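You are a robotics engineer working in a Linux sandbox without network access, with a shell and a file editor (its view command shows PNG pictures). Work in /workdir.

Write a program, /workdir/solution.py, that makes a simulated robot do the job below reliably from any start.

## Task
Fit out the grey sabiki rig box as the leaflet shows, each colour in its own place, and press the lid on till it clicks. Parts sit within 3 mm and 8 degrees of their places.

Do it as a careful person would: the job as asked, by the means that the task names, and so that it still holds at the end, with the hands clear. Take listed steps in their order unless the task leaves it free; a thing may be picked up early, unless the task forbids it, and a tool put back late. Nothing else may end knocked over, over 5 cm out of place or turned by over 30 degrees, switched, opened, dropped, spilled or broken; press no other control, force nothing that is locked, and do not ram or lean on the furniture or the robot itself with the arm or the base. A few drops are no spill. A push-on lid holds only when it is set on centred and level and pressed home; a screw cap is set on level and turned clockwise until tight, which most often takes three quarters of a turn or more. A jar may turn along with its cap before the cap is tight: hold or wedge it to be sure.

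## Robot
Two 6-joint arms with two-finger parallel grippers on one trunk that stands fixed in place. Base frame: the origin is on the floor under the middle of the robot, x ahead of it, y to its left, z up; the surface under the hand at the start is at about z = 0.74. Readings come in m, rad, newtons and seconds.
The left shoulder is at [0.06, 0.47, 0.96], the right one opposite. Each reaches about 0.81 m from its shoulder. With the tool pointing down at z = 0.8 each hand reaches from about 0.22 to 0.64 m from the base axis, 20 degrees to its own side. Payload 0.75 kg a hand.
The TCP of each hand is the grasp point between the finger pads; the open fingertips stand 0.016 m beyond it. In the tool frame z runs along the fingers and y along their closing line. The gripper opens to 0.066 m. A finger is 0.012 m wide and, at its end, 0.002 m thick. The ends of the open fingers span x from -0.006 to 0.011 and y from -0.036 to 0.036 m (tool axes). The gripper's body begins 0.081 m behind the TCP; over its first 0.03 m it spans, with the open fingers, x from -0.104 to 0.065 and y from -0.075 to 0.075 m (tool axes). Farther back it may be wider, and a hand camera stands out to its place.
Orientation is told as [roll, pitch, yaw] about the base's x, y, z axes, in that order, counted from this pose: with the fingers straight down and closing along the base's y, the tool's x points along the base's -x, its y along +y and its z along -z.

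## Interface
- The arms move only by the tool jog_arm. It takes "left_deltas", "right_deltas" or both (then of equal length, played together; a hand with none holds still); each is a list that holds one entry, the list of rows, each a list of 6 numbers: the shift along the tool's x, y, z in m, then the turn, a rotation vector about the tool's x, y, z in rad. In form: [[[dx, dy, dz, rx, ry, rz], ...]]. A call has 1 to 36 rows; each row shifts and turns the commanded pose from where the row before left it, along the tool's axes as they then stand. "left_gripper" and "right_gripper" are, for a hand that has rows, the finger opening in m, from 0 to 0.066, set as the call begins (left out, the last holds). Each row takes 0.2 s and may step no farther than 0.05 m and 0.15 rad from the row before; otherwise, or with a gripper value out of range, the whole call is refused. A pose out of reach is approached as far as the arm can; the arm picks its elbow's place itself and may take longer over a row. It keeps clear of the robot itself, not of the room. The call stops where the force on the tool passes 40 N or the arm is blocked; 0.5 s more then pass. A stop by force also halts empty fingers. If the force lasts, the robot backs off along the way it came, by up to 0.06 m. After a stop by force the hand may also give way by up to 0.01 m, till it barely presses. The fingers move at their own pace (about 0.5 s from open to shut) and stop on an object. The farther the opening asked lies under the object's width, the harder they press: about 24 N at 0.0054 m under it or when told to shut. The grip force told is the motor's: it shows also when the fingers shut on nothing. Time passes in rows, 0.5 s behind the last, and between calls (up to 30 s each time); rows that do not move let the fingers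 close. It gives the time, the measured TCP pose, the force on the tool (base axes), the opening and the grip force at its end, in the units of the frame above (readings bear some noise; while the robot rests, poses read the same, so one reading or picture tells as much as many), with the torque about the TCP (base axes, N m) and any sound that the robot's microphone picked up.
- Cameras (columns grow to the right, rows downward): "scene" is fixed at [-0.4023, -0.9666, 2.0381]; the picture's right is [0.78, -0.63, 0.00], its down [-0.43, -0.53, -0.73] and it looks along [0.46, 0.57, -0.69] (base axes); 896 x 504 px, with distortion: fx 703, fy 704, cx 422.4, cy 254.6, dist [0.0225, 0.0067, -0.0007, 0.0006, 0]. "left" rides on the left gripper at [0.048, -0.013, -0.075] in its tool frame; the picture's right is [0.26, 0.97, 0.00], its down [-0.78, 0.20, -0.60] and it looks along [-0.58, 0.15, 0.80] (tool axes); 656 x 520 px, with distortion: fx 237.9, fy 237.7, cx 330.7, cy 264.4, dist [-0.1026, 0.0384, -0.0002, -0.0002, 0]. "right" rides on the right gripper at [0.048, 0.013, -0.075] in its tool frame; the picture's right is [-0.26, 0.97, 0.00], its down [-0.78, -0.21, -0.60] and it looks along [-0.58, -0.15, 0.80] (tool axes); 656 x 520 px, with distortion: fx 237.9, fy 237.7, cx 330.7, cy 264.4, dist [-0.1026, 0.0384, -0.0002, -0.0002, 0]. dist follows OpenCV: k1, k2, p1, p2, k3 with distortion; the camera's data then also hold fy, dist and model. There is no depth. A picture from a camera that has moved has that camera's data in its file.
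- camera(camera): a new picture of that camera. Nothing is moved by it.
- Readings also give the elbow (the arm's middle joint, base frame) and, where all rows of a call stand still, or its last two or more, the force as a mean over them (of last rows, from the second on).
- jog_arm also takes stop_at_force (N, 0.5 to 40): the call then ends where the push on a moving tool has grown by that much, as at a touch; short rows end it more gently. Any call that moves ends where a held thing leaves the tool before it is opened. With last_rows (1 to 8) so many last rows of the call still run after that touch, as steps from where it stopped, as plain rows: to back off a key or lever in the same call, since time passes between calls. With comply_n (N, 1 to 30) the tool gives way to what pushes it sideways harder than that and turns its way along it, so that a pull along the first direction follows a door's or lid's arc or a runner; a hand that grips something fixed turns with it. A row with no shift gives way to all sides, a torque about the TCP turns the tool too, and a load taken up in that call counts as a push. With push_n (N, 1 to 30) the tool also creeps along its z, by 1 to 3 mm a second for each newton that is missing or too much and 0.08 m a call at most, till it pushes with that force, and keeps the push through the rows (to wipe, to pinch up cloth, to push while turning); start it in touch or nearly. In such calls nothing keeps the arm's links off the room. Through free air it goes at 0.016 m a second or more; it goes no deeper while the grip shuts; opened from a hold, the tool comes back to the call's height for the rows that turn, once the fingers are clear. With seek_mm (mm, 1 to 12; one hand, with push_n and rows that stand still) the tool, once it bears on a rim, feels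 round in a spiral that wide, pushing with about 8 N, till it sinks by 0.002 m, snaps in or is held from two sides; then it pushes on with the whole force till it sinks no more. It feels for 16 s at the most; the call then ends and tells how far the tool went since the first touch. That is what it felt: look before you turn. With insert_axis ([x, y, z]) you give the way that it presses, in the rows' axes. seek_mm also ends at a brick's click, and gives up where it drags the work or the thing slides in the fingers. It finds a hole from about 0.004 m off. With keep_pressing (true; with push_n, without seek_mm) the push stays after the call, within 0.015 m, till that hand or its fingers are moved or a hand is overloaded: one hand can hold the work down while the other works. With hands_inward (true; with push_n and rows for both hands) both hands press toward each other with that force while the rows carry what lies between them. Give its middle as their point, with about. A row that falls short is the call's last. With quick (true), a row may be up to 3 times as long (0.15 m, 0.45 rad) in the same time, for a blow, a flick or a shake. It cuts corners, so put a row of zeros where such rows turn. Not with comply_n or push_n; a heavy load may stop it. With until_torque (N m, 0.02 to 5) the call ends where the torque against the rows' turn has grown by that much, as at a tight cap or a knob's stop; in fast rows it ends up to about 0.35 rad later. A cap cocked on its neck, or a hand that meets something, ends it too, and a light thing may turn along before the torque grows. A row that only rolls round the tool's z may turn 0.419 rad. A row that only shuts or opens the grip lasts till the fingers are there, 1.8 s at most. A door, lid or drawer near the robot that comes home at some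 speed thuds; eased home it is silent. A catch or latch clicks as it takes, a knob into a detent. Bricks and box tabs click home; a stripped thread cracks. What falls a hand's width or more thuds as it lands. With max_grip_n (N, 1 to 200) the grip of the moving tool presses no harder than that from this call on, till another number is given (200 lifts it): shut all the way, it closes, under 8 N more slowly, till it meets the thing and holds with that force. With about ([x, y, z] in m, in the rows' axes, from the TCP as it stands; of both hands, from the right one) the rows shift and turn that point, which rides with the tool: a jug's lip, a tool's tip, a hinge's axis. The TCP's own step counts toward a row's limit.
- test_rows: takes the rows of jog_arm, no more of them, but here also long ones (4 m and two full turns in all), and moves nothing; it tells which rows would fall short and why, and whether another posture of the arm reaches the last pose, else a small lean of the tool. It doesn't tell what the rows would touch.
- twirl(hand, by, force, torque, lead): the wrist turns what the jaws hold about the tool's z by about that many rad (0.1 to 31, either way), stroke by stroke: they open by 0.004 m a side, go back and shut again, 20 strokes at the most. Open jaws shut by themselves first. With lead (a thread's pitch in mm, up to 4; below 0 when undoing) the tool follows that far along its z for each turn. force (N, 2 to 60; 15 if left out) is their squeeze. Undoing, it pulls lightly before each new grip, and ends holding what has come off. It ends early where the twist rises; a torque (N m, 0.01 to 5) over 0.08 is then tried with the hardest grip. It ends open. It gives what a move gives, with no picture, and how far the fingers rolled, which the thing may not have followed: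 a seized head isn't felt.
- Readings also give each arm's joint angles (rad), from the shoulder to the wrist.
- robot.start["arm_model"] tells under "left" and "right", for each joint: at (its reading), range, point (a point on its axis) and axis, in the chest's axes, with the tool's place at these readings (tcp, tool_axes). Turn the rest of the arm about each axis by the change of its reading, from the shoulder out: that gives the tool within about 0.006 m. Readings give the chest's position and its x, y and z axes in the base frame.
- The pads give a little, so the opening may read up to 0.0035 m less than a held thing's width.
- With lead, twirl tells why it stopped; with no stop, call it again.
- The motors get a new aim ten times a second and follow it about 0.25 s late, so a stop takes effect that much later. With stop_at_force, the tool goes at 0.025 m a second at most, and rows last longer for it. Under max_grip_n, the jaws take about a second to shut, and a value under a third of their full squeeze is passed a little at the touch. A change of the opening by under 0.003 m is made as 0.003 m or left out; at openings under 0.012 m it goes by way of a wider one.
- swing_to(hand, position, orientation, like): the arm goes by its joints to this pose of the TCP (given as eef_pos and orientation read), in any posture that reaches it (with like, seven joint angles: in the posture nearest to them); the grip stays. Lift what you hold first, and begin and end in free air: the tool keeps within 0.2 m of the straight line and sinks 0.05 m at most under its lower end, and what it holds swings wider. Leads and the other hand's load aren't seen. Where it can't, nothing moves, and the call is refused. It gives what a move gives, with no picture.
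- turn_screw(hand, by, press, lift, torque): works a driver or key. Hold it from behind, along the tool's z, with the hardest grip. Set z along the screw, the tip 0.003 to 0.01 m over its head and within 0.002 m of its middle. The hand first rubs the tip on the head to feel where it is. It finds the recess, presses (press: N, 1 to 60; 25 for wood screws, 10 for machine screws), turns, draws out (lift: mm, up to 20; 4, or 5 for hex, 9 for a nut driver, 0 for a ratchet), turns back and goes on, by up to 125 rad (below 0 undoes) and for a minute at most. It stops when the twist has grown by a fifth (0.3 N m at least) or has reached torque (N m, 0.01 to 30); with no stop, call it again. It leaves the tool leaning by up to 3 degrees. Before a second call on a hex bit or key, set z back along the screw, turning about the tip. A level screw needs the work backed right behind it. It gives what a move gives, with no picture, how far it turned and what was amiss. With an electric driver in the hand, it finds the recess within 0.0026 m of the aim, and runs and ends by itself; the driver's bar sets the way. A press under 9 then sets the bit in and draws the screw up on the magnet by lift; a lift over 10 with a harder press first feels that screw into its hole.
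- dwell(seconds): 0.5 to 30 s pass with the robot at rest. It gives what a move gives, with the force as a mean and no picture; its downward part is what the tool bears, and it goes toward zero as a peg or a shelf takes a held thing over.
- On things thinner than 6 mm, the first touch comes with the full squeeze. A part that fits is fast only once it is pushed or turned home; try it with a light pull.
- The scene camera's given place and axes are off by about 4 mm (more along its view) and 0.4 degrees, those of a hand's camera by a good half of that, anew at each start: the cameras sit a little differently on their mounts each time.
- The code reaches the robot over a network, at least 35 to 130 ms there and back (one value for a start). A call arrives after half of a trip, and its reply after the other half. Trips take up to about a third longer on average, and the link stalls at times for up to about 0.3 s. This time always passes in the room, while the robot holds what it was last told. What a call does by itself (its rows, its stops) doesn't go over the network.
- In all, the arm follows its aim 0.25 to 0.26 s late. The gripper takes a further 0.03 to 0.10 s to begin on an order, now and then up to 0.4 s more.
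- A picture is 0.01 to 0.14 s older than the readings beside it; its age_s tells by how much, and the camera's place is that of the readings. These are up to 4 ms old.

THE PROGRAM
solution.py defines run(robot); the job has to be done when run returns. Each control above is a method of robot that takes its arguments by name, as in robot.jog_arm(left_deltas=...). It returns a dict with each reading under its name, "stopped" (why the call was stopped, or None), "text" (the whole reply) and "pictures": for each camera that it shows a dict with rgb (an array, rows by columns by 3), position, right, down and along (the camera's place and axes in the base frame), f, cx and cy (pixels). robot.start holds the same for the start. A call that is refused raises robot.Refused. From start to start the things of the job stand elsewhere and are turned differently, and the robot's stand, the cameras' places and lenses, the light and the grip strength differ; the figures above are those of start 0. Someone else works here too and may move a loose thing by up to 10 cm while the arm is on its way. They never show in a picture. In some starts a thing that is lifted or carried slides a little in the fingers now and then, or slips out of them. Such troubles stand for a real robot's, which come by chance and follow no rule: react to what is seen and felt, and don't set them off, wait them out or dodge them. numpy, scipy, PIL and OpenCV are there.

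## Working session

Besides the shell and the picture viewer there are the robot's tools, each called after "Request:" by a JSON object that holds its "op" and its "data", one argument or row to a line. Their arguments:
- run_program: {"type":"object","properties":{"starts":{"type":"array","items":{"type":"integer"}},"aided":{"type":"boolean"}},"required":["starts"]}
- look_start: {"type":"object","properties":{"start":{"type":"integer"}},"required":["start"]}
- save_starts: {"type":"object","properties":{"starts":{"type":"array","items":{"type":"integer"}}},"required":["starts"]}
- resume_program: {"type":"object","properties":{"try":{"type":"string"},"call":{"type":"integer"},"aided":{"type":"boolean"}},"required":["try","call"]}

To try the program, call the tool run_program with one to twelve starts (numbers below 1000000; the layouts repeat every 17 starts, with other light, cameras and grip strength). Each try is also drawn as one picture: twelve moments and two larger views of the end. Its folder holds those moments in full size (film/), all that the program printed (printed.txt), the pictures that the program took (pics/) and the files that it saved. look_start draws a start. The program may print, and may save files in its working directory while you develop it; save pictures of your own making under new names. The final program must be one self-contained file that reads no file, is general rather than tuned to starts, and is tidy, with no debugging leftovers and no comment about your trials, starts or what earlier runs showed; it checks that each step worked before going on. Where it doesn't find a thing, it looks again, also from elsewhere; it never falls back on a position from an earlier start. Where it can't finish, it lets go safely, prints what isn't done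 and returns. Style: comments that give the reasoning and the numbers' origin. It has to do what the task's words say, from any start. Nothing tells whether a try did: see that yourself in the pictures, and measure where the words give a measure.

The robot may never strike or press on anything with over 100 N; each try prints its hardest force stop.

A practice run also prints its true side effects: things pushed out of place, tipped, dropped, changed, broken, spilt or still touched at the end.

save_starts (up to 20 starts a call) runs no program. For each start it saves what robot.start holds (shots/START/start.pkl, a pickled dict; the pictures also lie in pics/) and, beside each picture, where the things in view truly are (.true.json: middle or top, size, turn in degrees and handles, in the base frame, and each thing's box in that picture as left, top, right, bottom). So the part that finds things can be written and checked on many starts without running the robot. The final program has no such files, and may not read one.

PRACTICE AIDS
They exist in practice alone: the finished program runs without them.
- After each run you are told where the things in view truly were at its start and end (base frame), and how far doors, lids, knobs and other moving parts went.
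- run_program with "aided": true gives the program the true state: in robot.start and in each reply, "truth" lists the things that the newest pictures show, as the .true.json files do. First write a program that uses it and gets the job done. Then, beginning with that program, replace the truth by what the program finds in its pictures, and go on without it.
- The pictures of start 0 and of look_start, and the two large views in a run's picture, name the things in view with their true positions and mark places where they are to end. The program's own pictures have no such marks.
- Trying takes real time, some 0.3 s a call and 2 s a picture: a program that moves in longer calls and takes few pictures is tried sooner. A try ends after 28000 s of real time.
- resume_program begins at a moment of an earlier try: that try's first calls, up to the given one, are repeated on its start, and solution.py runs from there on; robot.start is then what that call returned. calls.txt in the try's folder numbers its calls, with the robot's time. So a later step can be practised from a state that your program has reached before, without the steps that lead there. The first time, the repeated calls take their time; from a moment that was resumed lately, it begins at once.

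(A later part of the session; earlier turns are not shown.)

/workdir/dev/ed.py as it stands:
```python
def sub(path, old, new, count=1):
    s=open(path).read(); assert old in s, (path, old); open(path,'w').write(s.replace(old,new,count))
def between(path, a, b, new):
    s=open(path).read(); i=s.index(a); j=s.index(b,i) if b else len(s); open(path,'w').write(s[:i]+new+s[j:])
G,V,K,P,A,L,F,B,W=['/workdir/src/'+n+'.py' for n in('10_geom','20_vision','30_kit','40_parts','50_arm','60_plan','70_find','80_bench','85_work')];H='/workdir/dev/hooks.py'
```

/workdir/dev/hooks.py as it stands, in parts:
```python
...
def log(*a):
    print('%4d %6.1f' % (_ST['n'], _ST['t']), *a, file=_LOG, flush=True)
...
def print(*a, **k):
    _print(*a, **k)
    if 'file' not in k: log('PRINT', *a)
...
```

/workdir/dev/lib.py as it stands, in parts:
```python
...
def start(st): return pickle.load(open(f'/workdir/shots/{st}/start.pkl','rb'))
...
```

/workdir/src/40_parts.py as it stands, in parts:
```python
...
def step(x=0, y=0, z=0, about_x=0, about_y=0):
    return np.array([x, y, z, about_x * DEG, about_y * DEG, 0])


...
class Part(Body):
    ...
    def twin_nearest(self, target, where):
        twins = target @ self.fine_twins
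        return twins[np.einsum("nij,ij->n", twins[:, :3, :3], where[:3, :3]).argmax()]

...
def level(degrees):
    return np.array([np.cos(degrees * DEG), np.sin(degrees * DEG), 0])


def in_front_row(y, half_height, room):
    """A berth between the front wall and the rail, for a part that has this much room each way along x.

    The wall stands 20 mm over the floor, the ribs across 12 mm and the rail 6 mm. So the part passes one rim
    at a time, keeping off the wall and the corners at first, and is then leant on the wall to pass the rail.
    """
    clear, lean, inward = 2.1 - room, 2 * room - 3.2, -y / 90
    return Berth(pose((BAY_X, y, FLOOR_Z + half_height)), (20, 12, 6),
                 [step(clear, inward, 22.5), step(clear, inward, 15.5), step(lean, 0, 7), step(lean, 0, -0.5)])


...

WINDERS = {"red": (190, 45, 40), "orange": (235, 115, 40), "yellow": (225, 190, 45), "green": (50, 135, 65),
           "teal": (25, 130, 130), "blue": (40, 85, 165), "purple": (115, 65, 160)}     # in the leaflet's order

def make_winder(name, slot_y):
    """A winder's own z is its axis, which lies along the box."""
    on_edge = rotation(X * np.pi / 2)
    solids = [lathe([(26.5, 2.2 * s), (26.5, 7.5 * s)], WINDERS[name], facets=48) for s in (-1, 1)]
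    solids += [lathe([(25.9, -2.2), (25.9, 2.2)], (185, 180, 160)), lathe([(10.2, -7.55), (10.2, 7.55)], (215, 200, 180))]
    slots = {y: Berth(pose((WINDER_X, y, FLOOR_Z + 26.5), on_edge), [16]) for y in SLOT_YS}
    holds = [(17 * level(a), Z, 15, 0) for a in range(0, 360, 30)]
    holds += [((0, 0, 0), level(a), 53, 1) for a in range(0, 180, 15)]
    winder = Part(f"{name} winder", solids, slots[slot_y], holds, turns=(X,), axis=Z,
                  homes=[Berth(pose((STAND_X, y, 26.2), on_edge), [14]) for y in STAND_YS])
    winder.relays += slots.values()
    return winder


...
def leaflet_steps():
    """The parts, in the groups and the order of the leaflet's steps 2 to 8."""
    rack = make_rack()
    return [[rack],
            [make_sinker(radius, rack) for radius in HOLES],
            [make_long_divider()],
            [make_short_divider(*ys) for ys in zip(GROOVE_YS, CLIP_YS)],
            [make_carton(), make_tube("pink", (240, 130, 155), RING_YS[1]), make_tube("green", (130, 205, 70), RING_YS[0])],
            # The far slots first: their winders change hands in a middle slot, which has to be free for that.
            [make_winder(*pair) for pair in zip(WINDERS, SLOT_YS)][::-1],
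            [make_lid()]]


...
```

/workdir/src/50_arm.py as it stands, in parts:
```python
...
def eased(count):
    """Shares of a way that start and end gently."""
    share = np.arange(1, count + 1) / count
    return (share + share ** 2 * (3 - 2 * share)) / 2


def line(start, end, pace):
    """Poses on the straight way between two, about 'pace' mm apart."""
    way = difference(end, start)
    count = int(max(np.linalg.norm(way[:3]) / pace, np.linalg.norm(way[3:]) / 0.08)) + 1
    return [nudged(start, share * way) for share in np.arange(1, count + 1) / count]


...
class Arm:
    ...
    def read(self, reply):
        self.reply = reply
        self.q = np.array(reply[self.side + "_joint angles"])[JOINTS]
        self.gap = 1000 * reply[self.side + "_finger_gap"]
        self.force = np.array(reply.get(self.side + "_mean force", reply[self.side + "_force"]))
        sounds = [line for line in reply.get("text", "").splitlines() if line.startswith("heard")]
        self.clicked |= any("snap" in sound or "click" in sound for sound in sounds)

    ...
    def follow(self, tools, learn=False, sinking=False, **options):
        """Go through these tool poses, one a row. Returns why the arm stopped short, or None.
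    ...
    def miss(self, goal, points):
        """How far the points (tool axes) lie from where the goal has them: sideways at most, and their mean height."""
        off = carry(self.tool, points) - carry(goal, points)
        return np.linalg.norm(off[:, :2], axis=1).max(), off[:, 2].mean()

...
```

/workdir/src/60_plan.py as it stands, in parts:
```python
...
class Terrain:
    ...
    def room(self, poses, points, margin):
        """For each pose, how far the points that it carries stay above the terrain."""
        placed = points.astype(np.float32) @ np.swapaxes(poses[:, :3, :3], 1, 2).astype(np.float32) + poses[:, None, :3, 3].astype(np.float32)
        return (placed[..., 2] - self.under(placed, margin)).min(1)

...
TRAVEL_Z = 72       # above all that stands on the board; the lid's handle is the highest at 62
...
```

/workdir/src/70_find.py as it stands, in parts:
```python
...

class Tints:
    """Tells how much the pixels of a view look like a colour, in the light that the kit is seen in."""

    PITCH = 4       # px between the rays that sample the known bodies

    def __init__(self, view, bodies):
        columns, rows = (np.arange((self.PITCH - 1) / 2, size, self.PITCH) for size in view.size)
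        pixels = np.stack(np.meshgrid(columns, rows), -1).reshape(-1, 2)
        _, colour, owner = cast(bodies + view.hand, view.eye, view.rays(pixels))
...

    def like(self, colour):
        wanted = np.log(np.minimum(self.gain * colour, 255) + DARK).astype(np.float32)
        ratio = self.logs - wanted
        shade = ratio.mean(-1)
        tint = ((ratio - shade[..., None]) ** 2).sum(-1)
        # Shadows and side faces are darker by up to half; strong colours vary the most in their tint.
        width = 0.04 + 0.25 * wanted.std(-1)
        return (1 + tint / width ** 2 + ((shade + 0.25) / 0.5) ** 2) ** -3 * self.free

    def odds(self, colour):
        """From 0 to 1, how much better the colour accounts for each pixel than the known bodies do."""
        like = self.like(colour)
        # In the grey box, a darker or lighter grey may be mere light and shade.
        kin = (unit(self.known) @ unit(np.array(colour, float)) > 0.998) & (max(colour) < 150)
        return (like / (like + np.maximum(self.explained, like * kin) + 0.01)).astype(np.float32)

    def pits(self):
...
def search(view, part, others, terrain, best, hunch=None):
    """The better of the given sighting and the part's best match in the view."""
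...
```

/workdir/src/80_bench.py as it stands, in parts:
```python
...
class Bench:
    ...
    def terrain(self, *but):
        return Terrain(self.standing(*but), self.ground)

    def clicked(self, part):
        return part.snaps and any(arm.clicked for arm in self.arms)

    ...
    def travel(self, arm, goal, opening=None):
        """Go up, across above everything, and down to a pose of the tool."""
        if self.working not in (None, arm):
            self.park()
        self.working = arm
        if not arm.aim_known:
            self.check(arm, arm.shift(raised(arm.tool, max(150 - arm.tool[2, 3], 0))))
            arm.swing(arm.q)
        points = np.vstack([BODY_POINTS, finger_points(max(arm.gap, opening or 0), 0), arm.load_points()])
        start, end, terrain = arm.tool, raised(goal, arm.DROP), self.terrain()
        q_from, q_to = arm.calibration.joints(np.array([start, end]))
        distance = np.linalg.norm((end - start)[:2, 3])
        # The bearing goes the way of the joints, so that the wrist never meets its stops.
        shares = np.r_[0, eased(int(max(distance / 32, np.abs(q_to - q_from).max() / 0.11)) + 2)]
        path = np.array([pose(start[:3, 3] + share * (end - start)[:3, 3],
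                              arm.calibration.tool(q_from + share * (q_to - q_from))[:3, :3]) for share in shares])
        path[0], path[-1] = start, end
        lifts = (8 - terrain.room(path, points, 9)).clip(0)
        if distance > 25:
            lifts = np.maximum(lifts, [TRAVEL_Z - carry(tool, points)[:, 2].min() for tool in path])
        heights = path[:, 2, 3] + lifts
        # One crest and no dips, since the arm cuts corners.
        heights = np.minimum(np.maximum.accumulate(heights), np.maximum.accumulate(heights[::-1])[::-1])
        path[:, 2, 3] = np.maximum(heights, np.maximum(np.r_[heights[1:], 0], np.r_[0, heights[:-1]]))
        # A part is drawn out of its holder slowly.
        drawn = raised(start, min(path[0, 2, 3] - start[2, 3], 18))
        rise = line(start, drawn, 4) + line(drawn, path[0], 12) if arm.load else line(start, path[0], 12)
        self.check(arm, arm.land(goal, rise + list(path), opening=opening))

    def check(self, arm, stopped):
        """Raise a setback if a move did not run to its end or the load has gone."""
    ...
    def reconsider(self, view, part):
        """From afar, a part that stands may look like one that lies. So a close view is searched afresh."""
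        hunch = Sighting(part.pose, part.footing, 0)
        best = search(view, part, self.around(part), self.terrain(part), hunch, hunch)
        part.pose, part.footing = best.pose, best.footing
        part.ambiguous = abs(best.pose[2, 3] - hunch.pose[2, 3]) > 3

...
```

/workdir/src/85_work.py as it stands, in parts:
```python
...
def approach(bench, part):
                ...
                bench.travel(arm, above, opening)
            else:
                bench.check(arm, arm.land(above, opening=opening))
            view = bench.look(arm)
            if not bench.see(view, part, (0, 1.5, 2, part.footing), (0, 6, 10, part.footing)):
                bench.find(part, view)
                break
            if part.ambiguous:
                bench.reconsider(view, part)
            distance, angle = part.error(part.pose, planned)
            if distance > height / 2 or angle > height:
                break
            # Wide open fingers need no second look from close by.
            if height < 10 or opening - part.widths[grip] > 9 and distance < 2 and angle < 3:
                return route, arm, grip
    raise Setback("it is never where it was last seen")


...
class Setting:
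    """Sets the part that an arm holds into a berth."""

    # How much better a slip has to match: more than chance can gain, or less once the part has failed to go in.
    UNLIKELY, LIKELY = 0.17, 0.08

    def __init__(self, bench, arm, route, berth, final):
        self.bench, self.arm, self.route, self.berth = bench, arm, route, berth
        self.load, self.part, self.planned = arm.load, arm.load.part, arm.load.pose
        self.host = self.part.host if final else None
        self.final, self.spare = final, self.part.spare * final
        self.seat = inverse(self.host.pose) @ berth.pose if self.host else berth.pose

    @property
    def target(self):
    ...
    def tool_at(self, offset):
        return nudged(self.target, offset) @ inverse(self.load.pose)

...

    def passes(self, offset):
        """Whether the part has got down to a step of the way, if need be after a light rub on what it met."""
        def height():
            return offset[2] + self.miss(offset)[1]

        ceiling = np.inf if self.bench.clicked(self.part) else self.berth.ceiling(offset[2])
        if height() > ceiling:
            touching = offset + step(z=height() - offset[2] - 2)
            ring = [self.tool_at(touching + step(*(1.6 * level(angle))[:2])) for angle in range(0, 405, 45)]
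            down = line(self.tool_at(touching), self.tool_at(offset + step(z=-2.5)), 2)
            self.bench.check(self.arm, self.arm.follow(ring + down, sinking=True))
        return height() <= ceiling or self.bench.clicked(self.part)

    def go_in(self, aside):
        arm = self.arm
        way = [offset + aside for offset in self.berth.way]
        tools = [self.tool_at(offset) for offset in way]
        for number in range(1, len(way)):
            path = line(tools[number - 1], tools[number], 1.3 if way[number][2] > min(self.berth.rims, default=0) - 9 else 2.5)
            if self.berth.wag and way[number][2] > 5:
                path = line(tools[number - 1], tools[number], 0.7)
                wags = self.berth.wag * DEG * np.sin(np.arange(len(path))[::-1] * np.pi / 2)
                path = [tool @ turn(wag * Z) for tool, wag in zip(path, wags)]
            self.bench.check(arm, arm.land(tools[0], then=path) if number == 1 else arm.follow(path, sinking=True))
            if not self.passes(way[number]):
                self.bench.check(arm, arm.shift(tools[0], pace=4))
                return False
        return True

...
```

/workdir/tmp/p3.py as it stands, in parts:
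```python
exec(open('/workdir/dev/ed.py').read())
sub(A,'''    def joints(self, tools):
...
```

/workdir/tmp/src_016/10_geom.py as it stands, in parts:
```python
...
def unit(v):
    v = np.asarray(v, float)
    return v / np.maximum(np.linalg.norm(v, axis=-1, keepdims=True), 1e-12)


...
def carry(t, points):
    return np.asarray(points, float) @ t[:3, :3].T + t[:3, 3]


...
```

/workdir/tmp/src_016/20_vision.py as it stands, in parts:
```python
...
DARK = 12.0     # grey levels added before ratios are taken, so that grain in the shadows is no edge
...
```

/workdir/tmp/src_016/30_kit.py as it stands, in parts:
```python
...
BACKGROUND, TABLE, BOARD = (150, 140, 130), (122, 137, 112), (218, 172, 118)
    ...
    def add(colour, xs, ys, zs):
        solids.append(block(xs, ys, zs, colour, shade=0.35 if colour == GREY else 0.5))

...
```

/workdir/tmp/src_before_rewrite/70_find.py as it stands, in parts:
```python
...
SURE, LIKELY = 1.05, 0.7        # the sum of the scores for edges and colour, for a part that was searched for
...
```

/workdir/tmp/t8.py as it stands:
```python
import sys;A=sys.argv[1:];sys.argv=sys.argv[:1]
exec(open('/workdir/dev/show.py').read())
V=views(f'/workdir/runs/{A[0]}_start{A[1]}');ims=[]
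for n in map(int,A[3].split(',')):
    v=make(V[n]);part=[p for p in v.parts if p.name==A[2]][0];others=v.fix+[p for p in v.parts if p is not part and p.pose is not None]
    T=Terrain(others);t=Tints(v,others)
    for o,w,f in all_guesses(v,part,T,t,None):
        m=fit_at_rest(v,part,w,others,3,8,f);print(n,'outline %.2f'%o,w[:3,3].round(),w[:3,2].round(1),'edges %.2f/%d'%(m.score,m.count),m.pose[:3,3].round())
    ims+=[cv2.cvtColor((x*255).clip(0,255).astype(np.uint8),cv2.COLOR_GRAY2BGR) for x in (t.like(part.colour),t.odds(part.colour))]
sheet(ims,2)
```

```bash
cd /workdir && cp -r src tmp/src_017 && cat > tmp/p4.py <<'E'
exec(open('/workdir/dev/ed.py').read())
between(P,'WINDERS = {','\n\n\ndef make_winder','''WINDERS = {"red": (172, 48, 42), "orange": (228, 112, 43), "yellow": (232, 182, 45), "green": (65, 115, 60),
           "teal": (46, 108, 100), "blue": (56, 82, 130), "purple": (118, 74, 138)}     # in the leaflet's order''')
sub(P,'(130, 205, 70)','(132, 195, 73)')
sub(P,'clear, lean, inward = 2.1 - room, 2 * room - 3.2, -y / 90','clear, lean, inward = 1.5, 2 * room - 3.2, -y / 120')
sub(F,'''    def like(self, colour):
        wanted = np.log(np.minimum(self.gain * colour, 255) + DARK).astype(np.float32)
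        ratio = self.logs - wanted
        shade = ratio.mean(-1)
        tint = ((ratio - shade[..., None]) ** 2).sum(-1)
''','''    def like(self, colour, mirror=0.0):
        """From 0 to 1 for each pixel. The colour may have taken on the board's tint by the share 'mirror'."""
        wanted = np.log(np.minimum(self.gain * colour, 255) + DARK).astype(np.float32)
        ratio = self.logs - wanted
        shade = ratio.mean(-1)
        tint = ratio - shade[..., None]
        tint -= (tint @ WARM / (WARM @ WARM)).clip(0, mirror)[..., None] * WARM
        tint = (tint ** 2).sum(-1)
''')
sub(F,'''        like = self.like(colour)
        # In the grey box, a darker or lighter grey may be mere light and shade.
        kin = (unit(self.known) @ unit(np.array(colour, float)) > 0.998) & (max(colour) < 150)
        return (like / (like + np.maximum(self.explained, like * kin) + 0.01)).astype(np.float32)
''','''        like = self.like(colour, mirror=float(np.ptp(colour) < 20))     # lead and white plastic reflect the board
        # In the grey box, a darker or lighter grey may be mere light and shade.
        kin = cv2.dilate((unit(self.known) @ unit(colour) > 0.998).astype(np.float32), np.ones((5, 5))) * (max(colour) < 150)
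        return (like / (like + np.maximum(self.explained, 3 * like * kin) + 0.01)).astype(np.float32)
''')
sub(F,'''class Tints:''','''WARM = (np.log(np.add(BOARD, DARK)) - np.log(np.add(BOARD, DARK)).mean()).astype(np.float32)       # the board's tint


class Tints:''')
sub(W,'''                bench.reconsider(view, part)
''','''                bench.reconsider(view, part)
                part.pose = part.twin_nearest(part.pose, planned)       # so that the grip keeps its number
''')
between(W,'    def passes(self','    def go_in','''    def passes(self, offset):
        """Whether the part has got down to a step of the way, if need be after a light rub on what it met."""
        ceiling = self.berth.ceiling(offset[2]) - offset[2]
        sideways, height = self.miss(offset)
        if height > ceiling and sideways < self.ASTRAY and not self.bench.clicked(self.part):
            touching = offset + step(z=height - 2)
            ring = [self.tool_at(touching + step(*(1.6 * level(angle))[:2])) for angle in range(0, 405, 45)]
            down = line(self.tool_at(touching), self.tool_at(offset + step(z=-2.5)), 2)
            self.bench.check(self.arm, self.arm.follow(ring + down, sinking=True))
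            sideways, height = self.miss(offset)
        return height <= ceiling and (sideways < self.ASTRAY or not self.berth.rims) or self.bench.clicked(self.part)

''')
sub(W,'''    UNLIKELY, LIKELY = 0.17, 0.08
''','''    UNLIKELY, LIKELY = 0.17, 0.08
    ASTRAY = 4.5        # mm; more than any berth's play, so the part has caught on a rim and tips in the fingers
''')
between(B,'        path[0], path[-1] = start, end\n','        heights = path','''        path[:, 2, 3] = min(start[2, 3], end[2, 3])
        path[0], path[-1] = start, end
        lifts = (8 - terrain.room(path, points, 9)).clip(0)
        if distance > 25 and arm.load and all(part.pose is not None for part in self.parts):
            # A part is carried low, as it would bounce and roll away if it fell from high up.
            lifts[:-1] = (12 - terrain.room(path[:-1], points, 10)).clip(0)
        elif distance > 25:
            lifts = np.maximum(lifts, [TRAVEL_Z - carry(tool, points)[:, 2].min() for tool in path])
''')
sub(B,'shares = np.r_[0, eased(int(max(distance / 32, np.abs(q_to - q_from).max() / 0.11)) + 2)]','shares = np.r_[0, eased(int(max(distance / (18 if arm.load else 32), np.abs(q_to - q_from).max() / 0.11)) + 2)]')
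E
python3 tmp/p4.py && sed -n '/def travel/,/def check/p' src/80_bench.py && python3 tmp/t8.py 017 139 "12 mm sinker" 68,70,72,76 && cat > tmp/st2.py <<'E'
import glob,re,numpy as np,collections
np.set_printoptions(precision=1,suppress=True,linewidth=200)
D=collections.defaultdict(list)
for f in sorted(glob.glob('/workdir/runs/017_*/log.txt')):
    L=open(f,errors='ignore').read().split('\n');cur=[]
    for l in L:
        m=re.search(r'passes \((\S+) (\S+) .*part off \((\S+) (\S+) \S+ \| \S+ \S+ (\S+)\)',l)
        if m: cur.append(list(map(float,m.groups())))
        m=re.search(r'GO_IN (.*) (True|False)',l)
        if m:
            k=m.group(1).split()[-1] if 'divider' not in l else m.group(1);h={'lid':114,'long divider':107,'rack':46}.get(k,15)
            if m.group(2)=='True': D[k]+=[np.hypot(abs(c[2]-c[0])+abs(c[4])*h/57,c[3]-c[1]) for c in cur]
            cur=[]
for k,v in D.items(): print(k,len(v),np.sort(v)[-6:])
E
python3 tmp/st2.py
```

```text
    def travel(self, arm, goal, opening=None):
        """Go up, across above everything, and down to a pose of the tool."""
        if self.working not in (None, arm):
            self.park()
        self.working = arm
        if not arm.aim_known:
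            self.check(arm, arm.shift(raised(arm.tool, max(150 - arm.tool[2, 3], 0))))
            arm.swing(arm.q)
        points = np.vstack([BODY_POINTS, finger_points(max(arm.gap, opening or 0), 0), arm.load_points()])
        start, end, terrain = arm.tool, raised(goal, arm.DROP), self.terrain()
        q_from, q_to = arm.calibration.joints(np.array([start, end]))
        distance = np.linalg.norm((end - start)[:2, 3])
        # The bearing goes the way of the joints, so that the wrist never meets its stops.
        shares = np.r_[0, eased(int(max(distance / (18 if arm.load else 32), np.abs(q_to - q_from).max() / 0.11)) + 2)]
        path = np.array([pose(start[:3, 3] + share * (end - start)[:3, 3],
                              arm.calibration.tool(q_from + share * (q_to - q_from))[:3, :3]) for share in shares])
        path[:, 2, 3] = min(start[2, 3], end[2, 3])
        path[0], path[-1] = start, end
        lifts = (8 - terrain.room(path, points, 9)).clip(0)
        if distance > 25 and arm.load and all(part.pose is not None for part in self.parts):
            # A part is carried low, as it would bounce and roll away if it fell from high up.
            lifts[:-1] = (12 - terrain.room(path[:-1], points, 10)).clip(0)
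        elif distance > 25:
            lifts = np.maximum(lifts, [TRAVEL_Z - carry(tool, points)[:, 2].min() for tool in path])
        heights = path[:, 2, 3] + lifts
        # One crest and no dips, since the arm cuts corners.
        heights = np.minimum(np.maximum.accumulate(heights), np.maximum.accumulate(heights[::-1])[::-1])
        path[:, 2, 3] = np.maximum(heights, np.maximum(np.r_[heights[1:], 0], np.r_[0, heights[:-1]]))
        # A part is drawn out of its holder slowly.
        drawn = raised(start, min(path[0, 2, 3] - start[2, 3], 18))
        rise = line(start, drawn, 4) + line(drawn, path[0], 12) if arm.load else line(start, path[0], 12)
        self.check(arm, arm.land(goal, rise + list(path), opening=opening))

    def check(self, arm, stopped):
68 outline 0.61 [-38. 126.  22.] [0. 0. 1.] edges 0.39/39 [-36. 119.  21.]
68 outline 0.51 [-65. 138.  22.] [0. 0. 1.] edges 0.78/48 [-67. 138.  21.]
68 outline 0.42 [-56. 147.  22.] [0. 0. 1.] edges 0.18/52 [-56. 145.  21.]
68 outline 0.56 [-37. 127.   6.] [-0.9 -0.5  0. ] edges 0.16/39 [-33. 121.   6.]
68 outline 0.54 [-48. 129.   6.] [ 0.9 -0.5  0. ] edges 0.12/55 [-52. 133.   6.]
68 outline 0.48 [-58. 138.   6.] [-0.9  0.5  0. ] edges 0.17/62 [-58. 138.   6.]
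70 outline 0.14 [-155.  310.   24.] [0. 0. 1.] edges 0.51/41 [-150.  301.   24.]
70 outline 0.52 [-68. 141.  22.] [0. 0. 1.] edges 0.77/39 [-67. 138.  21.]
70 outline 0.42 [-59. 252.  22.] [0. 0. 1.] edges 0.18/37 [-57. 254.  22.]
70 outline 0.37 [-59. 240.  22.] [0. 0. 1.] edges 0.23/31 [-50. 239.  22.]
70 outline 0.54 [-62. 145.   6.] [-0.3 -1.   0. ] edges 0.18/50 [-63. 147.   6.]
70 outline 0.48 [-59. 155.   6.] [0.3 1.  0. ] edges 0.19/50 [-59. 156.   6.]
70 outline 0.41 [-56. 253.   6.] [ 0. -1.  0.] edges 0.21/46 [-56. 254.   6.]
72 outline 0.57 [-65. 138.  22.] [0. 0. 1.] edges 0.75/38 [-66. 139.  21.]
72 outline 0.34 [-59. 147.  22.] [0. 0. 1.] edges 0.74/38 [-66. 139.  21.]
72 outline 0.42 [-70. 136.   6.] [-0.7 -0.7  0. ] edges 0.60/33 [-62. 145.   6.]
72 outline 0.39 [-62. 145.   6.] [-0.3 -1.   0. ] edges 0.51/36 [-62. 146.   6.]
72 outline 0.39 [-59. 155.   6.] [0.3 1.  0. ] edges 0.49/37 [-58. 153.   6.]
76 outline 0.11 [-32.  70.  34.] [ 0. -0.  1.] edges 0.48/37 [-37.  64.  34.]
76 outline 0.75 [-65. 141.  22.] [0. 0. 1.] edges 0.71/84 [-67. 139.  21.]
76 outline 0.50 [-68. 129.  22.] [0. 0. 1.] edges 0.71/86 [-67. 139.  21.]
76 outline 0.80 [-62. 155.   6.] [0.3 1.  0. ] edges 0.54/86 [-63. 155.   6.]
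76 outline 0.80 [-65. 145.   6.] [-0.3 -1.   0. ] edges 0.57/83 [-65. 147.   6.]
76 outline 0.50 [-62. -40.   6.] [0. 1. 0.] edges 0.30/51 [-61. -41.   6.]
rack 36 [1.7 1.8 2.  2.3 2.6 2.7]
sinker 88 [1.7 1.7 1.8 1.8 1.9 2.1]
long divider 50 [2.7 2.9 3.2 3.2 3.4 3.4]
short divider 60 [2.2 2.2 2.3 2.3 2.4 2.6]
carton 32 [1.3 1.8 1.8 1.9 6.2 6.4]
tube 41 [1.2 1.3 1.5 1.8 1.8 2. ]
winder 168 [3.2 3.2 3.2 3.3 3.5 5.4]
lid 10 [0.9 0.9 0.9 1.3 2.2 2.2]
```

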